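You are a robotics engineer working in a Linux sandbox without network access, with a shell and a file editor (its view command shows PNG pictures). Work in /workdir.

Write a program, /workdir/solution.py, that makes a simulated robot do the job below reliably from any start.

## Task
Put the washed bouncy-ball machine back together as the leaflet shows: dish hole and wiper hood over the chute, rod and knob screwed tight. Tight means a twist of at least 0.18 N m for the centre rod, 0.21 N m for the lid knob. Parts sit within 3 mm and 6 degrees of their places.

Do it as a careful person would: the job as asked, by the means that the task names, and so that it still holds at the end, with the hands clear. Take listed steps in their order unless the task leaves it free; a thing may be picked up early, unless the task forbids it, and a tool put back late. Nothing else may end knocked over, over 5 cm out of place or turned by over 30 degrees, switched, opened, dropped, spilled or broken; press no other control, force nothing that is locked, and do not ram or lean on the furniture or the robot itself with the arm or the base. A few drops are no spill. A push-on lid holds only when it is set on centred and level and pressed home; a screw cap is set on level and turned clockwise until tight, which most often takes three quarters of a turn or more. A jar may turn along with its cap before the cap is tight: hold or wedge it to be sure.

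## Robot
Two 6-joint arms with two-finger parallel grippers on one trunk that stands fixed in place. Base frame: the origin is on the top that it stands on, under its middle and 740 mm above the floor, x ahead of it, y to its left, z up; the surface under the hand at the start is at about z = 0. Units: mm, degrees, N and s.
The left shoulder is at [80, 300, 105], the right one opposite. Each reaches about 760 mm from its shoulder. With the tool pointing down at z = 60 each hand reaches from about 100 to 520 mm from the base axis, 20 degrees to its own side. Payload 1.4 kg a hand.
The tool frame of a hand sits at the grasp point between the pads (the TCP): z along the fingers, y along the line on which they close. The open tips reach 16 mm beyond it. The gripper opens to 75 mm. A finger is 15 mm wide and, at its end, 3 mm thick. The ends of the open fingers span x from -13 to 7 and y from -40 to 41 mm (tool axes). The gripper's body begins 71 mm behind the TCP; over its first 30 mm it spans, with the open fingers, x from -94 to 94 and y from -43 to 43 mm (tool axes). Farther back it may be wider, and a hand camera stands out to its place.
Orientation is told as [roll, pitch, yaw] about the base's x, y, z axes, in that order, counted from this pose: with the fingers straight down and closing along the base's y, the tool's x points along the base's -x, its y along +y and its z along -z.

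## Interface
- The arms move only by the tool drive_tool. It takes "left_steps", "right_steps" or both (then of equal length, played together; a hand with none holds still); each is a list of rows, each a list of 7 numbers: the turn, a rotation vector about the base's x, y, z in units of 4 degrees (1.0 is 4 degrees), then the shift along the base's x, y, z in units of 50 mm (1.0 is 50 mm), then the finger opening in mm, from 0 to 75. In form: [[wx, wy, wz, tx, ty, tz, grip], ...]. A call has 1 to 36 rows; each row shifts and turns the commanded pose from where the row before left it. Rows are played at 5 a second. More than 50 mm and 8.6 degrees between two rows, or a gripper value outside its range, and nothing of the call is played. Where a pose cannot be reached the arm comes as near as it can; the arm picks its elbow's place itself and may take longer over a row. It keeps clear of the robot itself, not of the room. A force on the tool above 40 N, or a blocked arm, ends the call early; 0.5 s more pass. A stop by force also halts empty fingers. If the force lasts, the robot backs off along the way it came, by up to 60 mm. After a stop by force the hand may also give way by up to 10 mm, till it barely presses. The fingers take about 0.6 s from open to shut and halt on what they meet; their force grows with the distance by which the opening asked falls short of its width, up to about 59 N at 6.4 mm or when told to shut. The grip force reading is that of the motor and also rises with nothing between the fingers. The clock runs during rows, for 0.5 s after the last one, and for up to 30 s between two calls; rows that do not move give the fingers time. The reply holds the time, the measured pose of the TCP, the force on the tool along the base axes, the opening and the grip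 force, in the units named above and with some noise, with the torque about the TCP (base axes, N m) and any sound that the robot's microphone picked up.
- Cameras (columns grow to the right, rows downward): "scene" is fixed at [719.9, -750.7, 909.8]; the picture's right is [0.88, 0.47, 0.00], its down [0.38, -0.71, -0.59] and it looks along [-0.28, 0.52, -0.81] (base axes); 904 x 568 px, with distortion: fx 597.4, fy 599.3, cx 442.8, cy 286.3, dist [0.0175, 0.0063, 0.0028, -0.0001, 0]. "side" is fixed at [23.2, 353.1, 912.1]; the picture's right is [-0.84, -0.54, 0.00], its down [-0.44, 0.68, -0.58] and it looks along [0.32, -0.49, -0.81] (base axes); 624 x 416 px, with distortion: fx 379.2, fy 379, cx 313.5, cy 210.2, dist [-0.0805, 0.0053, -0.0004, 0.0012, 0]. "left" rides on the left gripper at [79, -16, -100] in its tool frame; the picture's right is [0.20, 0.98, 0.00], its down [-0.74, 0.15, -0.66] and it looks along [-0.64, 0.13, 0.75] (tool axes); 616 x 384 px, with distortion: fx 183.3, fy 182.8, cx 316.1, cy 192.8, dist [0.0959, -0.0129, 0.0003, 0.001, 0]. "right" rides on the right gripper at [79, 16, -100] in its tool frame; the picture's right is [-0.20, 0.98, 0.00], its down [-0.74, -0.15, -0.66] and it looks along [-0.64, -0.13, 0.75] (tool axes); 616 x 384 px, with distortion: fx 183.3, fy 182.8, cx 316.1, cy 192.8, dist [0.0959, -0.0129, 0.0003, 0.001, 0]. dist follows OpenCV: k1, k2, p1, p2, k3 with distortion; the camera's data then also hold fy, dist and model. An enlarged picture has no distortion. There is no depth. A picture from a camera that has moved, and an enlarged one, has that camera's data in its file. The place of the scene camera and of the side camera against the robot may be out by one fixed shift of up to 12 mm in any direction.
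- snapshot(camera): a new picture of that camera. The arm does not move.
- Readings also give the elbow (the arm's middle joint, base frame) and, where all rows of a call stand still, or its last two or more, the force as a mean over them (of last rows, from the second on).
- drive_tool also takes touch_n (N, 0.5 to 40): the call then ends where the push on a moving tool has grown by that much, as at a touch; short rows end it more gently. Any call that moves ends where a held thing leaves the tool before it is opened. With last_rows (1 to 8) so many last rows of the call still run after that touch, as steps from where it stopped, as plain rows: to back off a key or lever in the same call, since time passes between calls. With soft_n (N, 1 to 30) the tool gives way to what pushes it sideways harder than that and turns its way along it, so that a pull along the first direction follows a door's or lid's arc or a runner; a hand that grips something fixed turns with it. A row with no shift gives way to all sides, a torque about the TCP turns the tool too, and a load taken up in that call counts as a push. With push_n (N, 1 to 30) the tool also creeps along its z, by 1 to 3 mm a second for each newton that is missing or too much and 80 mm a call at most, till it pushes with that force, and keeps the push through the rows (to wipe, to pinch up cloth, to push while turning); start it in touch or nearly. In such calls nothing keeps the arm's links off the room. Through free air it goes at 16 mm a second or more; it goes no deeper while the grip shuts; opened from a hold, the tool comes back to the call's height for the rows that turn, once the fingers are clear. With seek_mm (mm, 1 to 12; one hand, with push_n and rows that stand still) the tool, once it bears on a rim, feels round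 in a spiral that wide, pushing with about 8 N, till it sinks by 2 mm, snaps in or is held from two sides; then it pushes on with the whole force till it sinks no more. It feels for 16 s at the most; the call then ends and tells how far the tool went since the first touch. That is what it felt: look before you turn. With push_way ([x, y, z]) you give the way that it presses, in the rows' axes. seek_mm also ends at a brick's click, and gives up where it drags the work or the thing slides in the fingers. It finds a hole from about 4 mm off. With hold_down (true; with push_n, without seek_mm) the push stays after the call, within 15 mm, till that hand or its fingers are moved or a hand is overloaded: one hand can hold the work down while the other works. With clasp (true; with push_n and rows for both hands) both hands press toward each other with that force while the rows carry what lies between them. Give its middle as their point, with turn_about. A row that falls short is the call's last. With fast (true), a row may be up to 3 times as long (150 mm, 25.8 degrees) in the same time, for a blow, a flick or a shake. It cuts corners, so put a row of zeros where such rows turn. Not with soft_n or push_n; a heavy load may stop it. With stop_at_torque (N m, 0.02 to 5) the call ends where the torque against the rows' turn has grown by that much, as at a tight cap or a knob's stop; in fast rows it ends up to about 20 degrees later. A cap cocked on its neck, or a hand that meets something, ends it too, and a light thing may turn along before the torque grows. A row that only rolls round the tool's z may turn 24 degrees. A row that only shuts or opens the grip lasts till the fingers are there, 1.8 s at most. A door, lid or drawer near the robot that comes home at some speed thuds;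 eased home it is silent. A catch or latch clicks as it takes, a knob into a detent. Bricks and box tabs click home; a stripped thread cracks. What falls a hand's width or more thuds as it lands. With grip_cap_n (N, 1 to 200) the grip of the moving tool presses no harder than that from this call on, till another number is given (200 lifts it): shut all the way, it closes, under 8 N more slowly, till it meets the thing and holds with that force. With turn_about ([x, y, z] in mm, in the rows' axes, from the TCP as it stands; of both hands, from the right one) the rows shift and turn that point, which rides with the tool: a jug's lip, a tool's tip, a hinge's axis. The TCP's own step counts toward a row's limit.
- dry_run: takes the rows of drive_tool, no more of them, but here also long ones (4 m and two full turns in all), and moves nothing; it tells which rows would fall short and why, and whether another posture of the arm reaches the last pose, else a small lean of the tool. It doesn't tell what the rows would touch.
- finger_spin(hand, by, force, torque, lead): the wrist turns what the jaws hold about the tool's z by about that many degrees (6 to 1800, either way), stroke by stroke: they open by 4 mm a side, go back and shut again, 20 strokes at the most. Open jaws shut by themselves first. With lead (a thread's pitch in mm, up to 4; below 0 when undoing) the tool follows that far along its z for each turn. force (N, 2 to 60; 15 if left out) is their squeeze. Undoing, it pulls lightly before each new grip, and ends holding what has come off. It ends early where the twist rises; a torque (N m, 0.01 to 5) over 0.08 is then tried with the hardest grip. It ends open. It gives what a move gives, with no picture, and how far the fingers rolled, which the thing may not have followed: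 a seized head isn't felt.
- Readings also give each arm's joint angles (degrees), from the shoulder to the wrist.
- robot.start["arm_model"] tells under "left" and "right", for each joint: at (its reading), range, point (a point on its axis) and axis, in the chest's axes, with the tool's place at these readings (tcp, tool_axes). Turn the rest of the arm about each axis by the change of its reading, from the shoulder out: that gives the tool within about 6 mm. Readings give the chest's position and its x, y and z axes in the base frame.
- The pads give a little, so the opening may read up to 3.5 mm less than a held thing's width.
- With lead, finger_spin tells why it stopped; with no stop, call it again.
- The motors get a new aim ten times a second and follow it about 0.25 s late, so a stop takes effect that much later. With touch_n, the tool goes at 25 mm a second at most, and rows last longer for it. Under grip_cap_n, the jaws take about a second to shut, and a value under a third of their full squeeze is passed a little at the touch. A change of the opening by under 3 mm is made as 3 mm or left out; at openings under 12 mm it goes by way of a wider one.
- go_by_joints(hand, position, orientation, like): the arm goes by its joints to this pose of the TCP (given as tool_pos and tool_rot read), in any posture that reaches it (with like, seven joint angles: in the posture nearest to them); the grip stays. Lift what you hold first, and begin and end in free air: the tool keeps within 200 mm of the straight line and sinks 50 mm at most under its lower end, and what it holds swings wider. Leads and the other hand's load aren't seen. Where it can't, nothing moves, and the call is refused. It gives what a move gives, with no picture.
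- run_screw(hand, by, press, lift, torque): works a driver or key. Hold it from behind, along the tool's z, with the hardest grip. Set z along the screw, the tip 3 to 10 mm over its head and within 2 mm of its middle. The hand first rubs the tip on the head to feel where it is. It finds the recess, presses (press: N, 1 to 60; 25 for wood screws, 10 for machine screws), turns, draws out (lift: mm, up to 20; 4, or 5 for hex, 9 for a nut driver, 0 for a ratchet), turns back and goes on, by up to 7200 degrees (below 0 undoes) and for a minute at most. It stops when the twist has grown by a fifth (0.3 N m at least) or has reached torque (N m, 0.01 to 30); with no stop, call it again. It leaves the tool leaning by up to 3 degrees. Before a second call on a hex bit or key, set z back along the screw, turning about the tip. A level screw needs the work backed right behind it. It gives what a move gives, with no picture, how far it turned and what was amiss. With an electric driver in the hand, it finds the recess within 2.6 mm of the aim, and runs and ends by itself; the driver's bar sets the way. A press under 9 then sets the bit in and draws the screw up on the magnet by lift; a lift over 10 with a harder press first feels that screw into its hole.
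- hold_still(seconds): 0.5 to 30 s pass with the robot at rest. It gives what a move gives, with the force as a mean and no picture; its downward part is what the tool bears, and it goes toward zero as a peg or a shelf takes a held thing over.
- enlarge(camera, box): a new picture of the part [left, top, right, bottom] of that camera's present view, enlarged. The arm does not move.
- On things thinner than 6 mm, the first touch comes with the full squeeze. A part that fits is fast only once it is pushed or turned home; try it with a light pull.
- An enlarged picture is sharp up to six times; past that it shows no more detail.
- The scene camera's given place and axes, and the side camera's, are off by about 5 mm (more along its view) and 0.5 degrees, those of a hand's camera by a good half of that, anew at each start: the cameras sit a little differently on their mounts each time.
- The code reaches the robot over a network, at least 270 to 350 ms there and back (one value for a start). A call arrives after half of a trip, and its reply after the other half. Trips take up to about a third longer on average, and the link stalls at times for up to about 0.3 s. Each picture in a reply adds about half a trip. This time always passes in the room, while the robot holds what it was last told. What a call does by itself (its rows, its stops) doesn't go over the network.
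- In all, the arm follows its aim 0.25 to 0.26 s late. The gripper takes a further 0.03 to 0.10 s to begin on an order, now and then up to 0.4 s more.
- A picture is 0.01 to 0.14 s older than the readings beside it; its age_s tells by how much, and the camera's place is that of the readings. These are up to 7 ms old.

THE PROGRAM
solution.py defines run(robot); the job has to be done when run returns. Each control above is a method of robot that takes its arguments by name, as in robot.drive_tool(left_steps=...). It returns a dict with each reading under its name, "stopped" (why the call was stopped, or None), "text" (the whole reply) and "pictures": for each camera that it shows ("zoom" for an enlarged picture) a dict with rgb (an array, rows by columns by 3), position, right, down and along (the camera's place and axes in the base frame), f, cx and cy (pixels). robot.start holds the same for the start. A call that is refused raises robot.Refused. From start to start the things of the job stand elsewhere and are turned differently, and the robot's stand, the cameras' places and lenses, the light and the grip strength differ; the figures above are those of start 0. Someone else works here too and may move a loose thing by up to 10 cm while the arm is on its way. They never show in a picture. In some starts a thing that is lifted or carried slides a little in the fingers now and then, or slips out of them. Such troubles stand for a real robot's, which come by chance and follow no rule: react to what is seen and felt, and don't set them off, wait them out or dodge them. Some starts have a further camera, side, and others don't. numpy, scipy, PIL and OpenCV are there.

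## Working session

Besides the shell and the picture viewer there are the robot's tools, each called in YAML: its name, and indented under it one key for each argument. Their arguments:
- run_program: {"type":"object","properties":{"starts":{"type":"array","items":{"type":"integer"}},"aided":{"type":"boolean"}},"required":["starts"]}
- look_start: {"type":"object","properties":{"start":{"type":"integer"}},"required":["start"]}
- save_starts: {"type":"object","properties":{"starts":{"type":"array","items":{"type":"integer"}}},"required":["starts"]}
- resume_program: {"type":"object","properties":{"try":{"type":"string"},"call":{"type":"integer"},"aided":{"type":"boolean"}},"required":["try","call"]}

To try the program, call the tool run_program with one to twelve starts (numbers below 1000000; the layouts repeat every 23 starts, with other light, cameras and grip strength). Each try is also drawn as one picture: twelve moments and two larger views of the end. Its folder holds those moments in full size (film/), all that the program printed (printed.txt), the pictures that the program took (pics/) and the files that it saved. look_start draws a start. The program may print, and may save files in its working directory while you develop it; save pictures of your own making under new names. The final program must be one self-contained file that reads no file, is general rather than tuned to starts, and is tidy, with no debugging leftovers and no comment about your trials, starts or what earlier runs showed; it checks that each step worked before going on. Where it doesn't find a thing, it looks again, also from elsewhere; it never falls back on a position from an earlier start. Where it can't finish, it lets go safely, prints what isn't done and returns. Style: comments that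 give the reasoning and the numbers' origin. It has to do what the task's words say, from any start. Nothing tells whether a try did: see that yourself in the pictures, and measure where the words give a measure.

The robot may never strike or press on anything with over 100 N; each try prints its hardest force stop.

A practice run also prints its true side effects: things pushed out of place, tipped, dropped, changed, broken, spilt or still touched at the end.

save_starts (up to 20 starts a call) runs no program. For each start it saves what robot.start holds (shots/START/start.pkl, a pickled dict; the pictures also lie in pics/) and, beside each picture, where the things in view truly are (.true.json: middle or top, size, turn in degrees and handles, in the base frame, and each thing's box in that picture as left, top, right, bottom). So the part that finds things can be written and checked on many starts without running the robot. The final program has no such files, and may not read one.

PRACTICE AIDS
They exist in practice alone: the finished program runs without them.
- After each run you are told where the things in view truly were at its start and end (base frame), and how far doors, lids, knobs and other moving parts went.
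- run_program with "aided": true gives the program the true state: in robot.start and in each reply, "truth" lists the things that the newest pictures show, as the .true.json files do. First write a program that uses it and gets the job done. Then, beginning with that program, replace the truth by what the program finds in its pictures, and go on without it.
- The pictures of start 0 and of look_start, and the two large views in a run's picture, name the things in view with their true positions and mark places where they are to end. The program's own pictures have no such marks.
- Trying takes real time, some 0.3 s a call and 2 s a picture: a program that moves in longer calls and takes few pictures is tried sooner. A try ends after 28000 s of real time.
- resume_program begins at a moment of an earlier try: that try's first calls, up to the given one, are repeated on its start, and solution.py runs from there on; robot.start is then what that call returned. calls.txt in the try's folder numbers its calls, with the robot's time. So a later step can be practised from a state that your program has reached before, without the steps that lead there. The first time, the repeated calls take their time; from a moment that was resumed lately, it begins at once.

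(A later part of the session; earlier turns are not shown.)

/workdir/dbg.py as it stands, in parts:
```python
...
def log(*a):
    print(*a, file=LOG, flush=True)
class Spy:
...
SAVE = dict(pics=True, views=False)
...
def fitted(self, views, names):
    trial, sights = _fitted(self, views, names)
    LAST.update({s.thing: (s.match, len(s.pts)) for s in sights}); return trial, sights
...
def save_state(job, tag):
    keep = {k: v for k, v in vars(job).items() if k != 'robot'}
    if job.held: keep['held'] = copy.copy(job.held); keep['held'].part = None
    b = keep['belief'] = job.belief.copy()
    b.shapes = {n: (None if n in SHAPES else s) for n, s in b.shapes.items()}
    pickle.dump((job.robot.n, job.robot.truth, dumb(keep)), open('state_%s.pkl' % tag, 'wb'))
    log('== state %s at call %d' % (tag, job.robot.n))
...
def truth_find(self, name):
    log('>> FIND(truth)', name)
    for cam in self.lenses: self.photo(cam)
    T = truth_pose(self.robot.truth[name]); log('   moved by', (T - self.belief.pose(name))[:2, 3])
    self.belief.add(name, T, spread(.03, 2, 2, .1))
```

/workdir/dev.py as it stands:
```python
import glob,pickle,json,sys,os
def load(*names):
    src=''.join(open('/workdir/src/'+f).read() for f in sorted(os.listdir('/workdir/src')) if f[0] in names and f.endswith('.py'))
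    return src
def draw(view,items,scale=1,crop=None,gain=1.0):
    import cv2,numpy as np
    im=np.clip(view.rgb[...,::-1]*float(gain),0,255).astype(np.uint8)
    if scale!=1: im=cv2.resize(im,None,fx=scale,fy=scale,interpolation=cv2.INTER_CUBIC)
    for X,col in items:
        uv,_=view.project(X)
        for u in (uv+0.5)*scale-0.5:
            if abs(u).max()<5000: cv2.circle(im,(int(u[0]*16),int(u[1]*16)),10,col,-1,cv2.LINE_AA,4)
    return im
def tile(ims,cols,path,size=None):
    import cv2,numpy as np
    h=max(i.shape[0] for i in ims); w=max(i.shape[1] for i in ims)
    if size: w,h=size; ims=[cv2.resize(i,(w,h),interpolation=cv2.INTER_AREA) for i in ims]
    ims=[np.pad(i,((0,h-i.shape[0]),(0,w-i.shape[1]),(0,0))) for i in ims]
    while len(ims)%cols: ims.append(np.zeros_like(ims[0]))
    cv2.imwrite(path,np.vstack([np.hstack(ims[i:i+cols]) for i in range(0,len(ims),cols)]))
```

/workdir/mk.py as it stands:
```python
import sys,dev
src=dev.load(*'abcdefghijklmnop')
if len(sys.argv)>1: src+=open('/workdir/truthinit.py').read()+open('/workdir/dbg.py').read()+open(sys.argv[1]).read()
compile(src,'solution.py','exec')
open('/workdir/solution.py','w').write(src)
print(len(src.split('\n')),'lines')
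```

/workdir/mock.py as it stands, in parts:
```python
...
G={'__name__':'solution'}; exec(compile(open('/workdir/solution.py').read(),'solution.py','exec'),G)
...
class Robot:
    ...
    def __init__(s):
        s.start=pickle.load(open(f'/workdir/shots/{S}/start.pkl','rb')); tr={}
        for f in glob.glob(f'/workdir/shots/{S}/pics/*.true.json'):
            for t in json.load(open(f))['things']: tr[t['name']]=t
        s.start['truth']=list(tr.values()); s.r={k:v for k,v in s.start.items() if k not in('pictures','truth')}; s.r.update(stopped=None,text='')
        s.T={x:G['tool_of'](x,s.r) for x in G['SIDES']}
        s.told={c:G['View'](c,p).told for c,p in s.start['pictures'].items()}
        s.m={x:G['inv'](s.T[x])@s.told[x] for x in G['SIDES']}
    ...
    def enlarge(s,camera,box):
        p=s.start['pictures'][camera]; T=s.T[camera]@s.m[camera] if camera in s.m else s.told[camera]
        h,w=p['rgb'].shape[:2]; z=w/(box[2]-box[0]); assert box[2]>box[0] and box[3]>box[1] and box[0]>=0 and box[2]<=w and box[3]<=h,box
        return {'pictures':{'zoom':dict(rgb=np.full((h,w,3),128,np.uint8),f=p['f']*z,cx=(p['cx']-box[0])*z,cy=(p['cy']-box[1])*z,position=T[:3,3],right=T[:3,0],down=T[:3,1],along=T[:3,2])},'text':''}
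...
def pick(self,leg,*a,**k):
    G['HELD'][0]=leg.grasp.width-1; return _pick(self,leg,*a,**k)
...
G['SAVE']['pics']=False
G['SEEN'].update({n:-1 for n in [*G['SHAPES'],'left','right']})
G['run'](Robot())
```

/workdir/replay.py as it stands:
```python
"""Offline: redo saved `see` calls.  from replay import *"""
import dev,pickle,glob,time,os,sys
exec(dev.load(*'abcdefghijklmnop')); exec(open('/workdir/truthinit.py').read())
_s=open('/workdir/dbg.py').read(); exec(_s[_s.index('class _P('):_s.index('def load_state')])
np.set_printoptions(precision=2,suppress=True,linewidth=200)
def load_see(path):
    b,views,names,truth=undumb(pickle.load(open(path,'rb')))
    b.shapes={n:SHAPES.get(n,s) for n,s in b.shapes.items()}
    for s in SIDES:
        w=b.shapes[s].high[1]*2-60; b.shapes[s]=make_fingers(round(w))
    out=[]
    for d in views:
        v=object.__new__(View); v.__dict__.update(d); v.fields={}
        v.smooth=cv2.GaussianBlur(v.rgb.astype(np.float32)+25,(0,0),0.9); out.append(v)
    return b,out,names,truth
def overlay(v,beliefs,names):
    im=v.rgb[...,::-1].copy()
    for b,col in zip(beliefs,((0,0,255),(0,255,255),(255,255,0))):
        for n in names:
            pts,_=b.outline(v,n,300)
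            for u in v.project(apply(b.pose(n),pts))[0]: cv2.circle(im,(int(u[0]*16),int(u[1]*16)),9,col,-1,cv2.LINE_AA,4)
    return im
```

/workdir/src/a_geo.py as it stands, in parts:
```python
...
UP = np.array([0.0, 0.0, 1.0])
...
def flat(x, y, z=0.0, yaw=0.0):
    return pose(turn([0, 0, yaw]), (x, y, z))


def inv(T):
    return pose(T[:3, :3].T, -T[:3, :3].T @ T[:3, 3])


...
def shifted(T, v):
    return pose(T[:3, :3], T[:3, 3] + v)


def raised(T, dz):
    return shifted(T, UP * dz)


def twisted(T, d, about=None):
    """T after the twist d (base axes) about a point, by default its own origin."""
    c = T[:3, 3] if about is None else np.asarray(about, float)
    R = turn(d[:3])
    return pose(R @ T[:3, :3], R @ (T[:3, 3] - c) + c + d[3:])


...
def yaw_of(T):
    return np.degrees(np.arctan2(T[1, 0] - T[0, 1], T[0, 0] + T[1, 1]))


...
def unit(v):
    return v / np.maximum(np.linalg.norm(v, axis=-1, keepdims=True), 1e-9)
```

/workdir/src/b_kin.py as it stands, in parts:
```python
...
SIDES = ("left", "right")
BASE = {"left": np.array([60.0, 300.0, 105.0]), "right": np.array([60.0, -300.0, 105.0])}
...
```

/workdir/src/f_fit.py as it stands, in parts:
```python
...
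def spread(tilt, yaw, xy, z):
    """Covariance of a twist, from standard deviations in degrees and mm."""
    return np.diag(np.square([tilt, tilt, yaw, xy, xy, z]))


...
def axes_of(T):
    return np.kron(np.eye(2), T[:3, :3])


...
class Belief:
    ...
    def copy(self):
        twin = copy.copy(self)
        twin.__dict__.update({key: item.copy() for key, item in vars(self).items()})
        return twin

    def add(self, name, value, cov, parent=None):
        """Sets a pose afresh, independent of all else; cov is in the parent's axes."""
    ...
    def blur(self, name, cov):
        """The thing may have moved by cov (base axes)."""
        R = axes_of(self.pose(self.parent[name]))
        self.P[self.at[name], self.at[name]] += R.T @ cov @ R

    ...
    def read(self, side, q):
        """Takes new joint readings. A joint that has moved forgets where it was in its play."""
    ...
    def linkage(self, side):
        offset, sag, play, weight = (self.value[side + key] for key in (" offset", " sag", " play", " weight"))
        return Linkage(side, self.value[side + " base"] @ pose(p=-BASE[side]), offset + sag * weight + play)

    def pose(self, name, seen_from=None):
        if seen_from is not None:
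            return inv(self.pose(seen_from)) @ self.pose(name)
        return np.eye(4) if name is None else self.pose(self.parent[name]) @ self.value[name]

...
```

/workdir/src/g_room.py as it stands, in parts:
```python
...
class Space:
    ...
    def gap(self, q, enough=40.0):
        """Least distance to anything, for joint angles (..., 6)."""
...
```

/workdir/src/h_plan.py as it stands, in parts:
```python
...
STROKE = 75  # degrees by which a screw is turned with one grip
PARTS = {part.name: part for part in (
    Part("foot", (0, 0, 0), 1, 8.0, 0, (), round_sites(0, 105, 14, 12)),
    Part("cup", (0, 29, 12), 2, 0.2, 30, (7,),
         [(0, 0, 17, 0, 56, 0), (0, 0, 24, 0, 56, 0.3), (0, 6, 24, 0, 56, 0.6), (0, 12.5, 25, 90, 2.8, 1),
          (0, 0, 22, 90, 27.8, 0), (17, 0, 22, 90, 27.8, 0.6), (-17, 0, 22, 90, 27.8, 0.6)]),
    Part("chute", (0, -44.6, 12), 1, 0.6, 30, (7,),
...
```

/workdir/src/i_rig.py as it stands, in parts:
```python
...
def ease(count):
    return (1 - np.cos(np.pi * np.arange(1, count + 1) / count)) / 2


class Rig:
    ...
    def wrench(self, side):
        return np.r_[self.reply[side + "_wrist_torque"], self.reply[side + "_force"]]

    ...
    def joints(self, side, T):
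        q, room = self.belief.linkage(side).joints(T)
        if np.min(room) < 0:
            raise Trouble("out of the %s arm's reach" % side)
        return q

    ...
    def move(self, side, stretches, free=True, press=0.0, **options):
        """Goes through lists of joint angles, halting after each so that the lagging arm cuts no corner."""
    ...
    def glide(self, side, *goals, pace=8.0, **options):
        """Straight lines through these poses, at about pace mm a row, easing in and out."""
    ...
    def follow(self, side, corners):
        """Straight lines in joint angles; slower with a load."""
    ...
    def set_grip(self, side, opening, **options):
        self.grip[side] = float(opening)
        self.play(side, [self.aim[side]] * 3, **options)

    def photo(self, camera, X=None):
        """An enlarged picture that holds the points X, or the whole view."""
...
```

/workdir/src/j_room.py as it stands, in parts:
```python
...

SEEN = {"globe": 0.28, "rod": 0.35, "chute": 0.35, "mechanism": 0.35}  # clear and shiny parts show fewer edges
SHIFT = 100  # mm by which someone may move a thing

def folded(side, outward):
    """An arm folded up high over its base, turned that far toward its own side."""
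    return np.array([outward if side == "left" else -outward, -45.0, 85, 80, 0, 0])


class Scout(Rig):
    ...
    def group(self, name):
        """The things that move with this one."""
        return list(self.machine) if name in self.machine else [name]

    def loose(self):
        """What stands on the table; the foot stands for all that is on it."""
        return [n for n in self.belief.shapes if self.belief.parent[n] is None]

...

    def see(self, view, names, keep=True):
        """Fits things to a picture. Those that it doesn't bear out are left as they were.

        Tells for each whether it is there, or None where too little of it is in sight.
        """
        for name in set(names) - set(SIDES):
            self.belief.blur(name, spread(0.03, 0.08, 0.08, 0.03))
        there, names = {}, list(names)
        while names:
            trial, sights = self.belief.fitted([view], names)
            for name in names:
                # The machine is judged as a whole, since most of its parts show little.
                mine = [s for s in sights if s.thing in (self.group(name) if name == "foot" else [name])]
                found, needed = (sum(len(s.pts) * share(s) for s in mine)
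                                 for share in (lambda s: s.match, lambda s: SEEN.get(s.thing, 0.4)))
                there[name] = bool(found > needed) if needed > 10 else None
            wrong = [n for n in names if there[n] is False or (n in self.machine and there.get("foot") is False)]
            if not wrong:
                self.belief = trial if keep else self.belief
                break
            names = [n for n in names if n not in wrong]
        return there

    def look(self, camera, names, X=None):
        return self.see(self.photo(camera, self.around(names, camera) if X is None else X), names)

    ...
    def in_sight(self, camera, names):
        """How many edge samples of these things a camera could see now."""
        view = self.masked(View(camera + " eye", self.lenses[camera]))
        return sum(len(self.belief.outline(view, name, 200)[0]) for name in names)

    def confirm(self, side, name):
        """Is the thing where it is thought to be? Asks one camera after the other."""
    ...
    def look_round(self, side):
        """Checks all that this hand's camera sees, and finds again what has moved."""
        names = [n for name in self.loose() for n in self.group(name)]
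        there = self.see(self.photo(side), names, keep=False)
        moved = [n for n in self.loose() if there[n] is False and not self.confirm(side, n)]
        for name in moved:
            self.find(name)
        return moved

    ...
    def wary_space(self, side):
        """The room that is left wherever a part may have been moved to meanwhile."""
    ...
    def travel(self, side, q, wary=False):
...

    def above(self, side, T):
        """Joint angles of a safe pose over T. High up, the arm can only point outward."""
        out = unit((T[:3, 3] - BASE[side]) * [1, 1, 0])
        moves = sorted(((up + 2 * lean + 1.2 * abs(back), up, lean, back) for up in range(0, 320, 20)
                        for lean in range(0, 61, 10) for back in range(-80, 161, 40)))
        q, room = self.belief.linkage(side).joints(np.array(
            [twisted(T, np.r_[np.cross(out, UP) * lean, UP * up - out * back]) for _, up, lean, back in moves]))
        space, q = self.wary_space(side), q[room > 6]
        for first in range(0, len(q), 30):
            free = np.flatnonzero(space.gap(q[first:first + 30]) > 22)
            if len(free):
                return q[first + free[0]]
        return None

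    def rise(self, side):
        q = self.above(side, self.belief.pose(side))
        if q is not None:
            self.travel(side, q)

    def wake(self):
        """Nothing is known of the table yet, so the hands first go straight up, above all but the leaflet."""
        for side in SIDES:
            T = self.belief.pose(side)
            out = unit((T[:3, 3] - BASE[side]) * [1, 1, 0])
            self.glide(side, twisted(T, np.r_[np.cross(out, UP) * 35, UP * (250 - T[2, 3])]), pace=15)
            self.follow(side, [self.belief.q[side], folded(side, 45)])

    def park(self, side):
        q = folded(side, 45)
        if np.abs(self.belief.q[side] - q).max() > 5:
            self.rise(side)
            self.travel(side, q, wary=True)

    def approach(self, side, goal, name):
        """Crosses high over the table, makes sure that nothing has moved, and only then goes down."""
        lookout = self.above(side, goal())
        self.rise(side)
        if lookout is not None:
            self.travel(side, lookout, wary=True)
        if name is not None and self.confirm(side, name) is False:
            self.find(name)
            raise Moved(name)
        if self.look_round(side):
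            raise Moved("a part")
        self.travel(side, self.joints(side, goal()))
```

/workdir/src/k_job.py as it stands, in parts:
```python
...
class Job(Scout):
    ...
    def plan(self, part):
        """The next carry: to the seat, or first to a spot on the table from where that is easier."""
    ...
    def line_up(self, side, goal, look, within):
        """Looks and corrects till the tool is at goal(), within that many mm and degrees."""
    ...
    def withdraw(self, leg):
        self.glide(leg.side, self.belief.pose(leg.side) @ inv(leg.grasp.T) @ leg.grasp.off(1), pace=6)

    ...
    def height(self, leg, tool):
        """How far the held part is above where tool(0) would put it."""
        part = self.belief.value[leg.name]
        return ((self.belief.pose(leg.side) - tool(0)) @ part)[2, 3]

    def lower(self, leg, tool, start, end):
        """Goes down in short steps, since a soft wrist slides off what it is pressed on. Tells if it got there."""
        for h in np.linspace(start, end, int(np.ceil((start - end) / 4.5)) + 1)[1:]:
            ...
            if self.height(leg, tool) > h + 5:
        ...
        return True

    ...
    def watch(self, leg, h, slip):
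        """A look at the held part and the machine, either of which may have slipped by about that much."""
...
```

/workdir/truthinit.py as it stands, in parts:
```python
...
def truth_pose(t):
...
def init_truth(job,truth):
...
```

```bash
cd /workdir; cat > /tmp/t.py <<'E'
from replay import *
rng=np.random.default_rng(0); R={}; W={}
files=sorted(glob.glob('runs/017_start*/v/*.pkl')); print(len(files))
t0=time.time()
for f in files[::2]:
    b,(v,),names,truth=load_see(f)
    if v.camera[:-4] not in SIDES and False: continue
    t,ss=b.fitted([v],names)
    ok=[s for s in ss if len(s.pts)>40]
    for s in ok: R.setdefault((s.thing,v.camera[:-4] in SIDES),[]).append(s.match)
    n=[s.thing for s in ok if b.parent[s.thing] is None]
    if n:
        n=n[rng.integers(len(n))]; c=t.copy(); a=rng.uniform(0,6.3); r=rng.uniform(20,80)
        c.value[n]=shifted(c.value[n],[r*np.cos(a),r*np.sin(a),0]); c.blur(n,spread(.03,4,4,.1))
        _,(s,)=c.fitted([v],[n])
        if len(s.pts)>40: W.setdefault(n,[]).append(s.match)
for k in sorted(R): print(k,len(R[k]),np.percentile(R[k],[0,10,50,90]))
for k in sorted(W): print('wrong',k,len(W[k]),np.percentile(W[k],[50,90,100]))
print(time.time()-t0)
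E
python3 - < /tmp/t.py
```

```text
270
('body', False) 6 [0.71 0.73 0.78 0.82]
('body', True) 23 [0.22 0.31 0.88 0.94]
('chute', False) 7 [0.58 0.62 0.74 0.86]
('chute', True) 38 [0.24 0.39 0.69 0.88]
('cup', False) 8 [0.71 0.75 0.8  0.83]
('cup', True) 35 [0.35 0.68 0.87 0.96]
('dish', False) 6 [0.54 0.62 0.71 0.74]
('dish', True) 22 [0.23 0.7  0.76 0.8 ]
('foot', False) 7 [0.46 0.6  0.78 0.81]
('foot', True) 40 [0.46 0.55 0.7  0.82]
('globe', False) 6 [0.57 0.59 0.64 0.69]
('globe', True) 12 [0.08 0.08 0.22 0.66]
('jar', False) 5 [0.48 0.48 0.5  0.65]
('jar', True) 12 [0.17 0.19 0.31 0.61]
('knob', False) 6 [0.54 0.59 0.68 0.74]
('knob', True) 7 [0.41 0.44 0.46 0.66]
('leaflet', False) 6 [0.78 0.78 0.83 0.84]
('leaflet', True) 15 [0.02 0.54 0.7  0.92]
('left', True) 4 [0.82 0.82 0.83 0.86]
('lid', False) 6 [0.66 0.7  0.78 0.84]
('lid', True) 7 [0.77 0.77 0.78 0.89]
('mechanism', False) 6 [0.47 0.52 0.64 0.71]
('mechanism', True) 20 [0.36 0.39 0.7  0.78]
('right', True) 2 [0.7  0.7  0.71 0.72]
('rod', False) 6 [0.7  0.74 0.8  0.87]
('rod', True) 11 [0.35 0.35 0.81 0.87]
('wheel', False) 6 [0.44 0.55 0.78 0.87]
('wheel', True) 22 [0.75 0.78 0.9  0.94]
('wiper', False) 6 [0.68 0.69 0.72 0.8 ]
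('wiper', True) 15 [0.15 0.37 0.75 0.86]
wrong body 3 [0.19 0.52 0.6 ]
wrong chute 17 [0.18 0.87 0.89]
wrong cup 14 [0.34 0.41 0.43]
wrong dish 4 [0.14 0.21 0.23]
wrong foot 28 [0.22 0.36 0.79]
wrong globe 5 [0.1  0.18 0.24]
wrong jar 5 [0.14 0.3  0.33]
wrong knob 2 [0.49 0.64 0.67]
wrong leaflet 5 [0.54 0.75 0.79]
wrong lid 2 [0.3  0.36 0.37]
wrong mechanism 2 [0.4  0.53 0.56]
wrong rod 5 [0.29 0.37 0.37]
wrong wheel 5 [0.18 0.67 0.94]
wrong wiper 5 [0.13 0.27 0.3 ]
40.77184820175171
```

```bash
cd /workdir; python3 - <<'E'
import re
p='src/j_room.py'; s=open(p).read()
a=s.index('    def see(self'); b=s.index('    def look(self')
s=s[:a]+'''    def judge(self, belief, view, names):
        """The belief fitted to a picture, and the share of each thing's edges that the picture bears out."""
        trial, sights = belief.fitted([view], names)
        scores = {}
        for name in names:
            # The machine is judged as a whole, since most of its parts show little.
            mine = [s for s in sights if s.thing in (self.group(name) if name == "foot" else [name])]
            count = sum(len(s.pts) for s in mine)
            if count > 25:
                scores[name] = sum(len(s.pts) * s.match for s in mine) / count
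        return trial, scores

    def jolt(self, belief, name):
        """Allows for a slide between the pads, or for a nudge on the table."""
        side = belief.parent[name]
        R = axes_of(belief.pose(side))
        belief.blur(name, R @ np.diag(np.square([1, 5, 2, 7, 0.3, 7])) @ R.T if side else spread(0.03, 4, 4, 0.1))

    def see(self, view, names, keep=True):
        """Fits things to a picture. Those that it doesn't bear out are left as they were.

        Tells for each whether it is there, or None where too little of it is in sight.
        """
        for name in set(names) - set(SIDES):
            self.belief.blur(name, spread(0.03, 0.08, 0.08, 0.03))
        trial, scores = self.judge(self.belief, view, names)
        weak = [n for n in scores if scores[n] < SURE and n in PARTS and self.belief.parent[n] != "foot"]
        if weak and keep:
            shaken = self.belief.copy()
            for name in weak:
                self.jolt(shaken, name)
            second = self.judge(shaken, view, names)[1]
            weak = [n for n in weak if second.get(n, 0) > max(SEEN, scores[n] + 0.06)]
            for name in weak:
                self.jolt(self.belief, name)
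            if weak:
                trial, scores = self.judge(self.belief, view, names)
        there = {n: bool(scores[n] > SEEN) if n in scores else None for n in names}
        if keep:
            right = [n for n in names if there[n] and not (n in self.machine and there.get("foot") is False)]
            if right:
                self.belief = trial if False not in there.values() else self.belief.fitted([view], right)[0]
        return there

'''+s[b:]
s=s.replace('''SEEN = {"globe": 0.28, "rod": 0.35, "chute": 0.35, "mechanism": 0.35}  # clear and shiny parts show fewer edges''','''SEEN, SURE = 0.43, 0.75  # share of edges found: chance gives up to about 0.4, a true fit 0.5 to 0.95''')
a=s.index('    def above(self'); b=s.index('    def rise(self')
s=s[:a]+'''    def above(self, side, T, target=None):
        """Joint angles of a safe pose over T, if possible with the target well inside the hand's picture."""
        out = unit((T[:3, 3] - BASE[side]) * [1, 1, 0])
        # High up, the arm can only point outward.
        moves = np.array([(up, lean, back) for up in range(0, 320, 20) for lean in range(-40, 61, 10)
                          for back in range(-80, 241, 40)], float)
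        poses = np.array([twisted(T, np.r_[np.cross(out, UP) * lean, UP * up - out * back]) for up, lean, back in moves])
        cost = np.abs(moves) @ [1, 2, 1.2]
        if target is not None:
            eyes = poses @ self.mounts[side]
            x = np.einsum("nij,ni->nj", eyes[:, :3, :3], target - eyes[:, :3, 3])
            cost += 15 * np.maximum(0, np.degrees(np.arctan2(np.abs(x[:, :2]), x[:, 2:])) - [45, 32]).sum(1)
        q, room = self.belief.linkage(side).joints(poses[np.argsort(cost)])
        space, q = self.wary_space(side), q[room > 6]
        for first in range(0, len(q), 30):
            free = np.flatnonzero(space.gap(q[first:first + 30]) > 22)
            if len(free):
                return q[first + free[0]]
        return None

'''+s[b:]
s=s.replace("lookout = self.above(side, goal())","lookout = self.above(side, goal(), self.belief.pose(name)[:3, 3] if name else goal()[:3, 3] * [1, 1, 0])")
s=s.replace('''def folded(side, outward):
    """An arm folded up high over its base, turned that far toward its own side."""
    return np.array([outward if side == "left" else -outward, -45.0, 85, 80, 0, 0])
''','''PARKED, PEERING = (-45, 85, 80), (-15, 82, 84)  # shoulder, elbow and wrist: out of the way, and looking at the table


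def folded(side, outward=45, bends=PARKED):
    """An arm folded up high over its base, turned that far toward its own side."""
    return np.array([outward if side == "left" else -outward, *bends, 0.0, 0.0])
''').replace("folded(side, 45)","folded(side)")
s=s.replace('''        moved = [n for n in self.loose() if there[n] is False and not self.confirm(side, n)]''','''        moved = [n for n in self.loose() if n in PARTS and there[n] is False and not self.confirm(side, n)]''')
open(p,'w').write(s)
s=open('mock.py').read().replace("G['SEEN'].update({n:-1 for n in [*G['SHAPES'],'left','right']})","G['SEEN']=G['SURE']=-1"); open('mock.py','w').write(s)
E
cat > prog_aided.py <<'E'
START = int(os.getcwd().split('start')[-1]) if 'start' in os.getcwd() else -1
def truth_find(self, name):
    log('>> FIND(truth)', name)
    for cam in self.lenses: self.photo(cam)
    T = truth_pose(self.robot.truth[name]); log('   moved by', (T - self.belief.pose(name))[:2, 3])
    self.belief.add(name, T, spread(.03, 2, 2, .1))

Scout.find = truth_find
def collect(job):
    data = []
    def shoot(cam, boxes):
        h, w = job.lenses[cam]['rgb'].shape[:2]
        for b in boxes:
            box = [int(round(v)) for v in np.array(b) * [w, h, w, h]]
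            p = dict(job.robot.enlarge(camera=cam, box=box)['pictures']['zoom']); p['rgb'] = cv2.imencode('.png', p['rgb'])[1]
            data.append((cam, box, p, {k: v for k, v in job.reply.items() if k not in ('pictures', 'truth')}))
    tiles = lambda rows: [(0, 0, 1, 1)] + [(i / 3, j / 3, (i + 1) / 3, (j + 1) / 3) for j in range(rows) for i in range(3)]
    for cam in job.lenses:
        if cam not in SIDES: shoot(cam, tiles(3))
    for side in SIDES:
        for out in (45, 0, -50):
            job.follow(side, [job.belief.q[side], folded(side, out, PEERING)])
            shoot(side, tiles(2))
        job.follow(side, [job.belief.q[side], folded(side)])
    pickle.dump((data, job.robot.truth), open('survey.pkl', 'wb'))

def calibrate(job):
    for cam in job.lenses:
        if cam not in SIDES: job.see(job.photo(cam), job.loose())
    for side in SIDES:
        job.look(side, [side])
        for out in (20, -35):
            job.travel(side, folded(side, out, PEERING))
            job.see(job.photo(side), sorted(job.loose(), key=lambda n: -job.in_sight(side, [n])))
        job.travel(side, folded(side))

def screw_test(job, name, leg=None):
    part = PARTS[name]; leg = job.plan(part); job.park(SIDES[leg.side == 'left']); job.pick(leg)
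    side, b = leg.side, job.belief
    seat = lambda h, a=0: job.belief.pose('foot') @ raised(part.seat, h) @ leg.put @ flat(0, 0, 0, -a)
    tool = lambda h, a=0: seat(h, a) @ inv(job.belief.value[name])
    job.approach(side, lambda: tool(part.over), 'foot')
    job.watch(leg, part.over, 1.0)
    h = part.gates[0] + 5
    job.glide(side, tool(part.over), tool(h + 7), tool(h), pace=6)
    job.line_up(side, lambda: tool(h), lambda: job.watch(leg, h, 0.3), 0.7)
    save_state(job, name + '_over')
    log('lower', job.lower(leg, tool, h, -3), job.height(leg, tool))
    job.watch(leg, 0, 0.5)
    save_state(job, name + '_on')
    h = job.height(leg, tool)
    def report():
        job.look(side, [side]); t, f = job.robot.truth[name], job.robot.truth['foot']
        log('   TRUTH', t['centre'], t['yaw'], t['tilt'], {k: v for k, v in t.items() if k not in ('name', 'centre', 'yaw', 'tilt', 'size', 'box')}, f['centre'], f['yaw'], 'tool yaw %.1f' % yaw_of(job.belief.pose(side) @ job.belief.value[name]))
    for stroke in range(14):
        for a in range(15, STROKE + 1, 15):
            job.move(side, [job.joints(side, np.array([tool(h, x) for x in np.linspace(a - 12, a, 5)]))], free=False, press=part.weight + 2)
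            if job.wrench(side)[2] > 0.2 or a == STROKE: report()
            if job.wrench(side)[2] > 0.6: break
        else: a = None
        if a: break
        h = job.height(leg, tool)
        job.move(side, [job.joints(side, np.array([tool(h, STROKE)] * 2))], free=False, press=part.weight)
        job.set_grip(side, leg.grasp.wide)
        job.move(side, [job.joints(side, np.array([tool(h, x) for x in STROKE * (1 - ease(18))]))], free=False, press=part.weight)
        job.set_grip(side, 0)
    job.move(side, [job.joints(side, np.array([job.belief.pose(side)] * 2))], free=False, press=part.weight)
    job.set_grip(side, leg.grasp.wide); job.held = None
    job.withdraw(leg)

def run(robot):
    spy = Spy(robot)
    SAVE['views'] = True
    job = Job(spy)
    try:
        job.wake()
        collect(job)
        if START not in (28, 23, 29, 33): return
        init_truth(job, spy.truth.values())
        calibrate(job)
        save_state(job, 'start')
        return screw_test(job, 'rod')
    except Exception:
        log(traceback.format_exc()); print('ERR', traceback.format_exc()[-150:])
E
python3 mk.py prog_aided.py; sed -i 's/^START = .*/&/' prog_aided.py; sed 's/START not in (28, 23, 29, 33)/False/' prog_aided.py > /tmp/p.py; python3 mk.py /tmp/p.py; time python3 mock.py 5; tail -5 /tmp/mock/log.txt | cut -c1-200; python3 mk.py prog_aided.py
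```

```text
1853 lines
1853 lines
  #251 t377 driv r n19  [np.float64(295.7), np.float64(-97.5), np.float64(62.8)] F [0.1, 0.3, -0.4] M [0.01, 0.02, 0.01] w 26.0  
  #252 t379 driv r n3  [np.float64(295.7), np.float64(-97.5), np.float64(62.8)] F [0.1, 0.3, -0.4] M [0.01, 0.02, 0.01] w 7  
  #253 t380 driv r n3  [np.float64(294.5), np.float64(-98.9), np.float64(60.0)] F [0.1, 0.3, -0.4] M [0.01, 0.02, 0.01] w 7  
  #254 t381 driv r n3  [np.float64(294.5), np.float64(-98.9), np.float64(60.0)] F [0.1, 0.3, -0.4] M [0.01, 0.02, 0.01] w 26.0  
  #255 t385 driv r n12  [np.float64(282.7), np.float64(-143.5), np.float64(78.3)] F [0.1, 0.3, -0.4] M [0.01, 0.02, 0.01] w 26.0  
1853 lines
real	0m19.415s
user	0m22.668s
sys	0m1.832s
```

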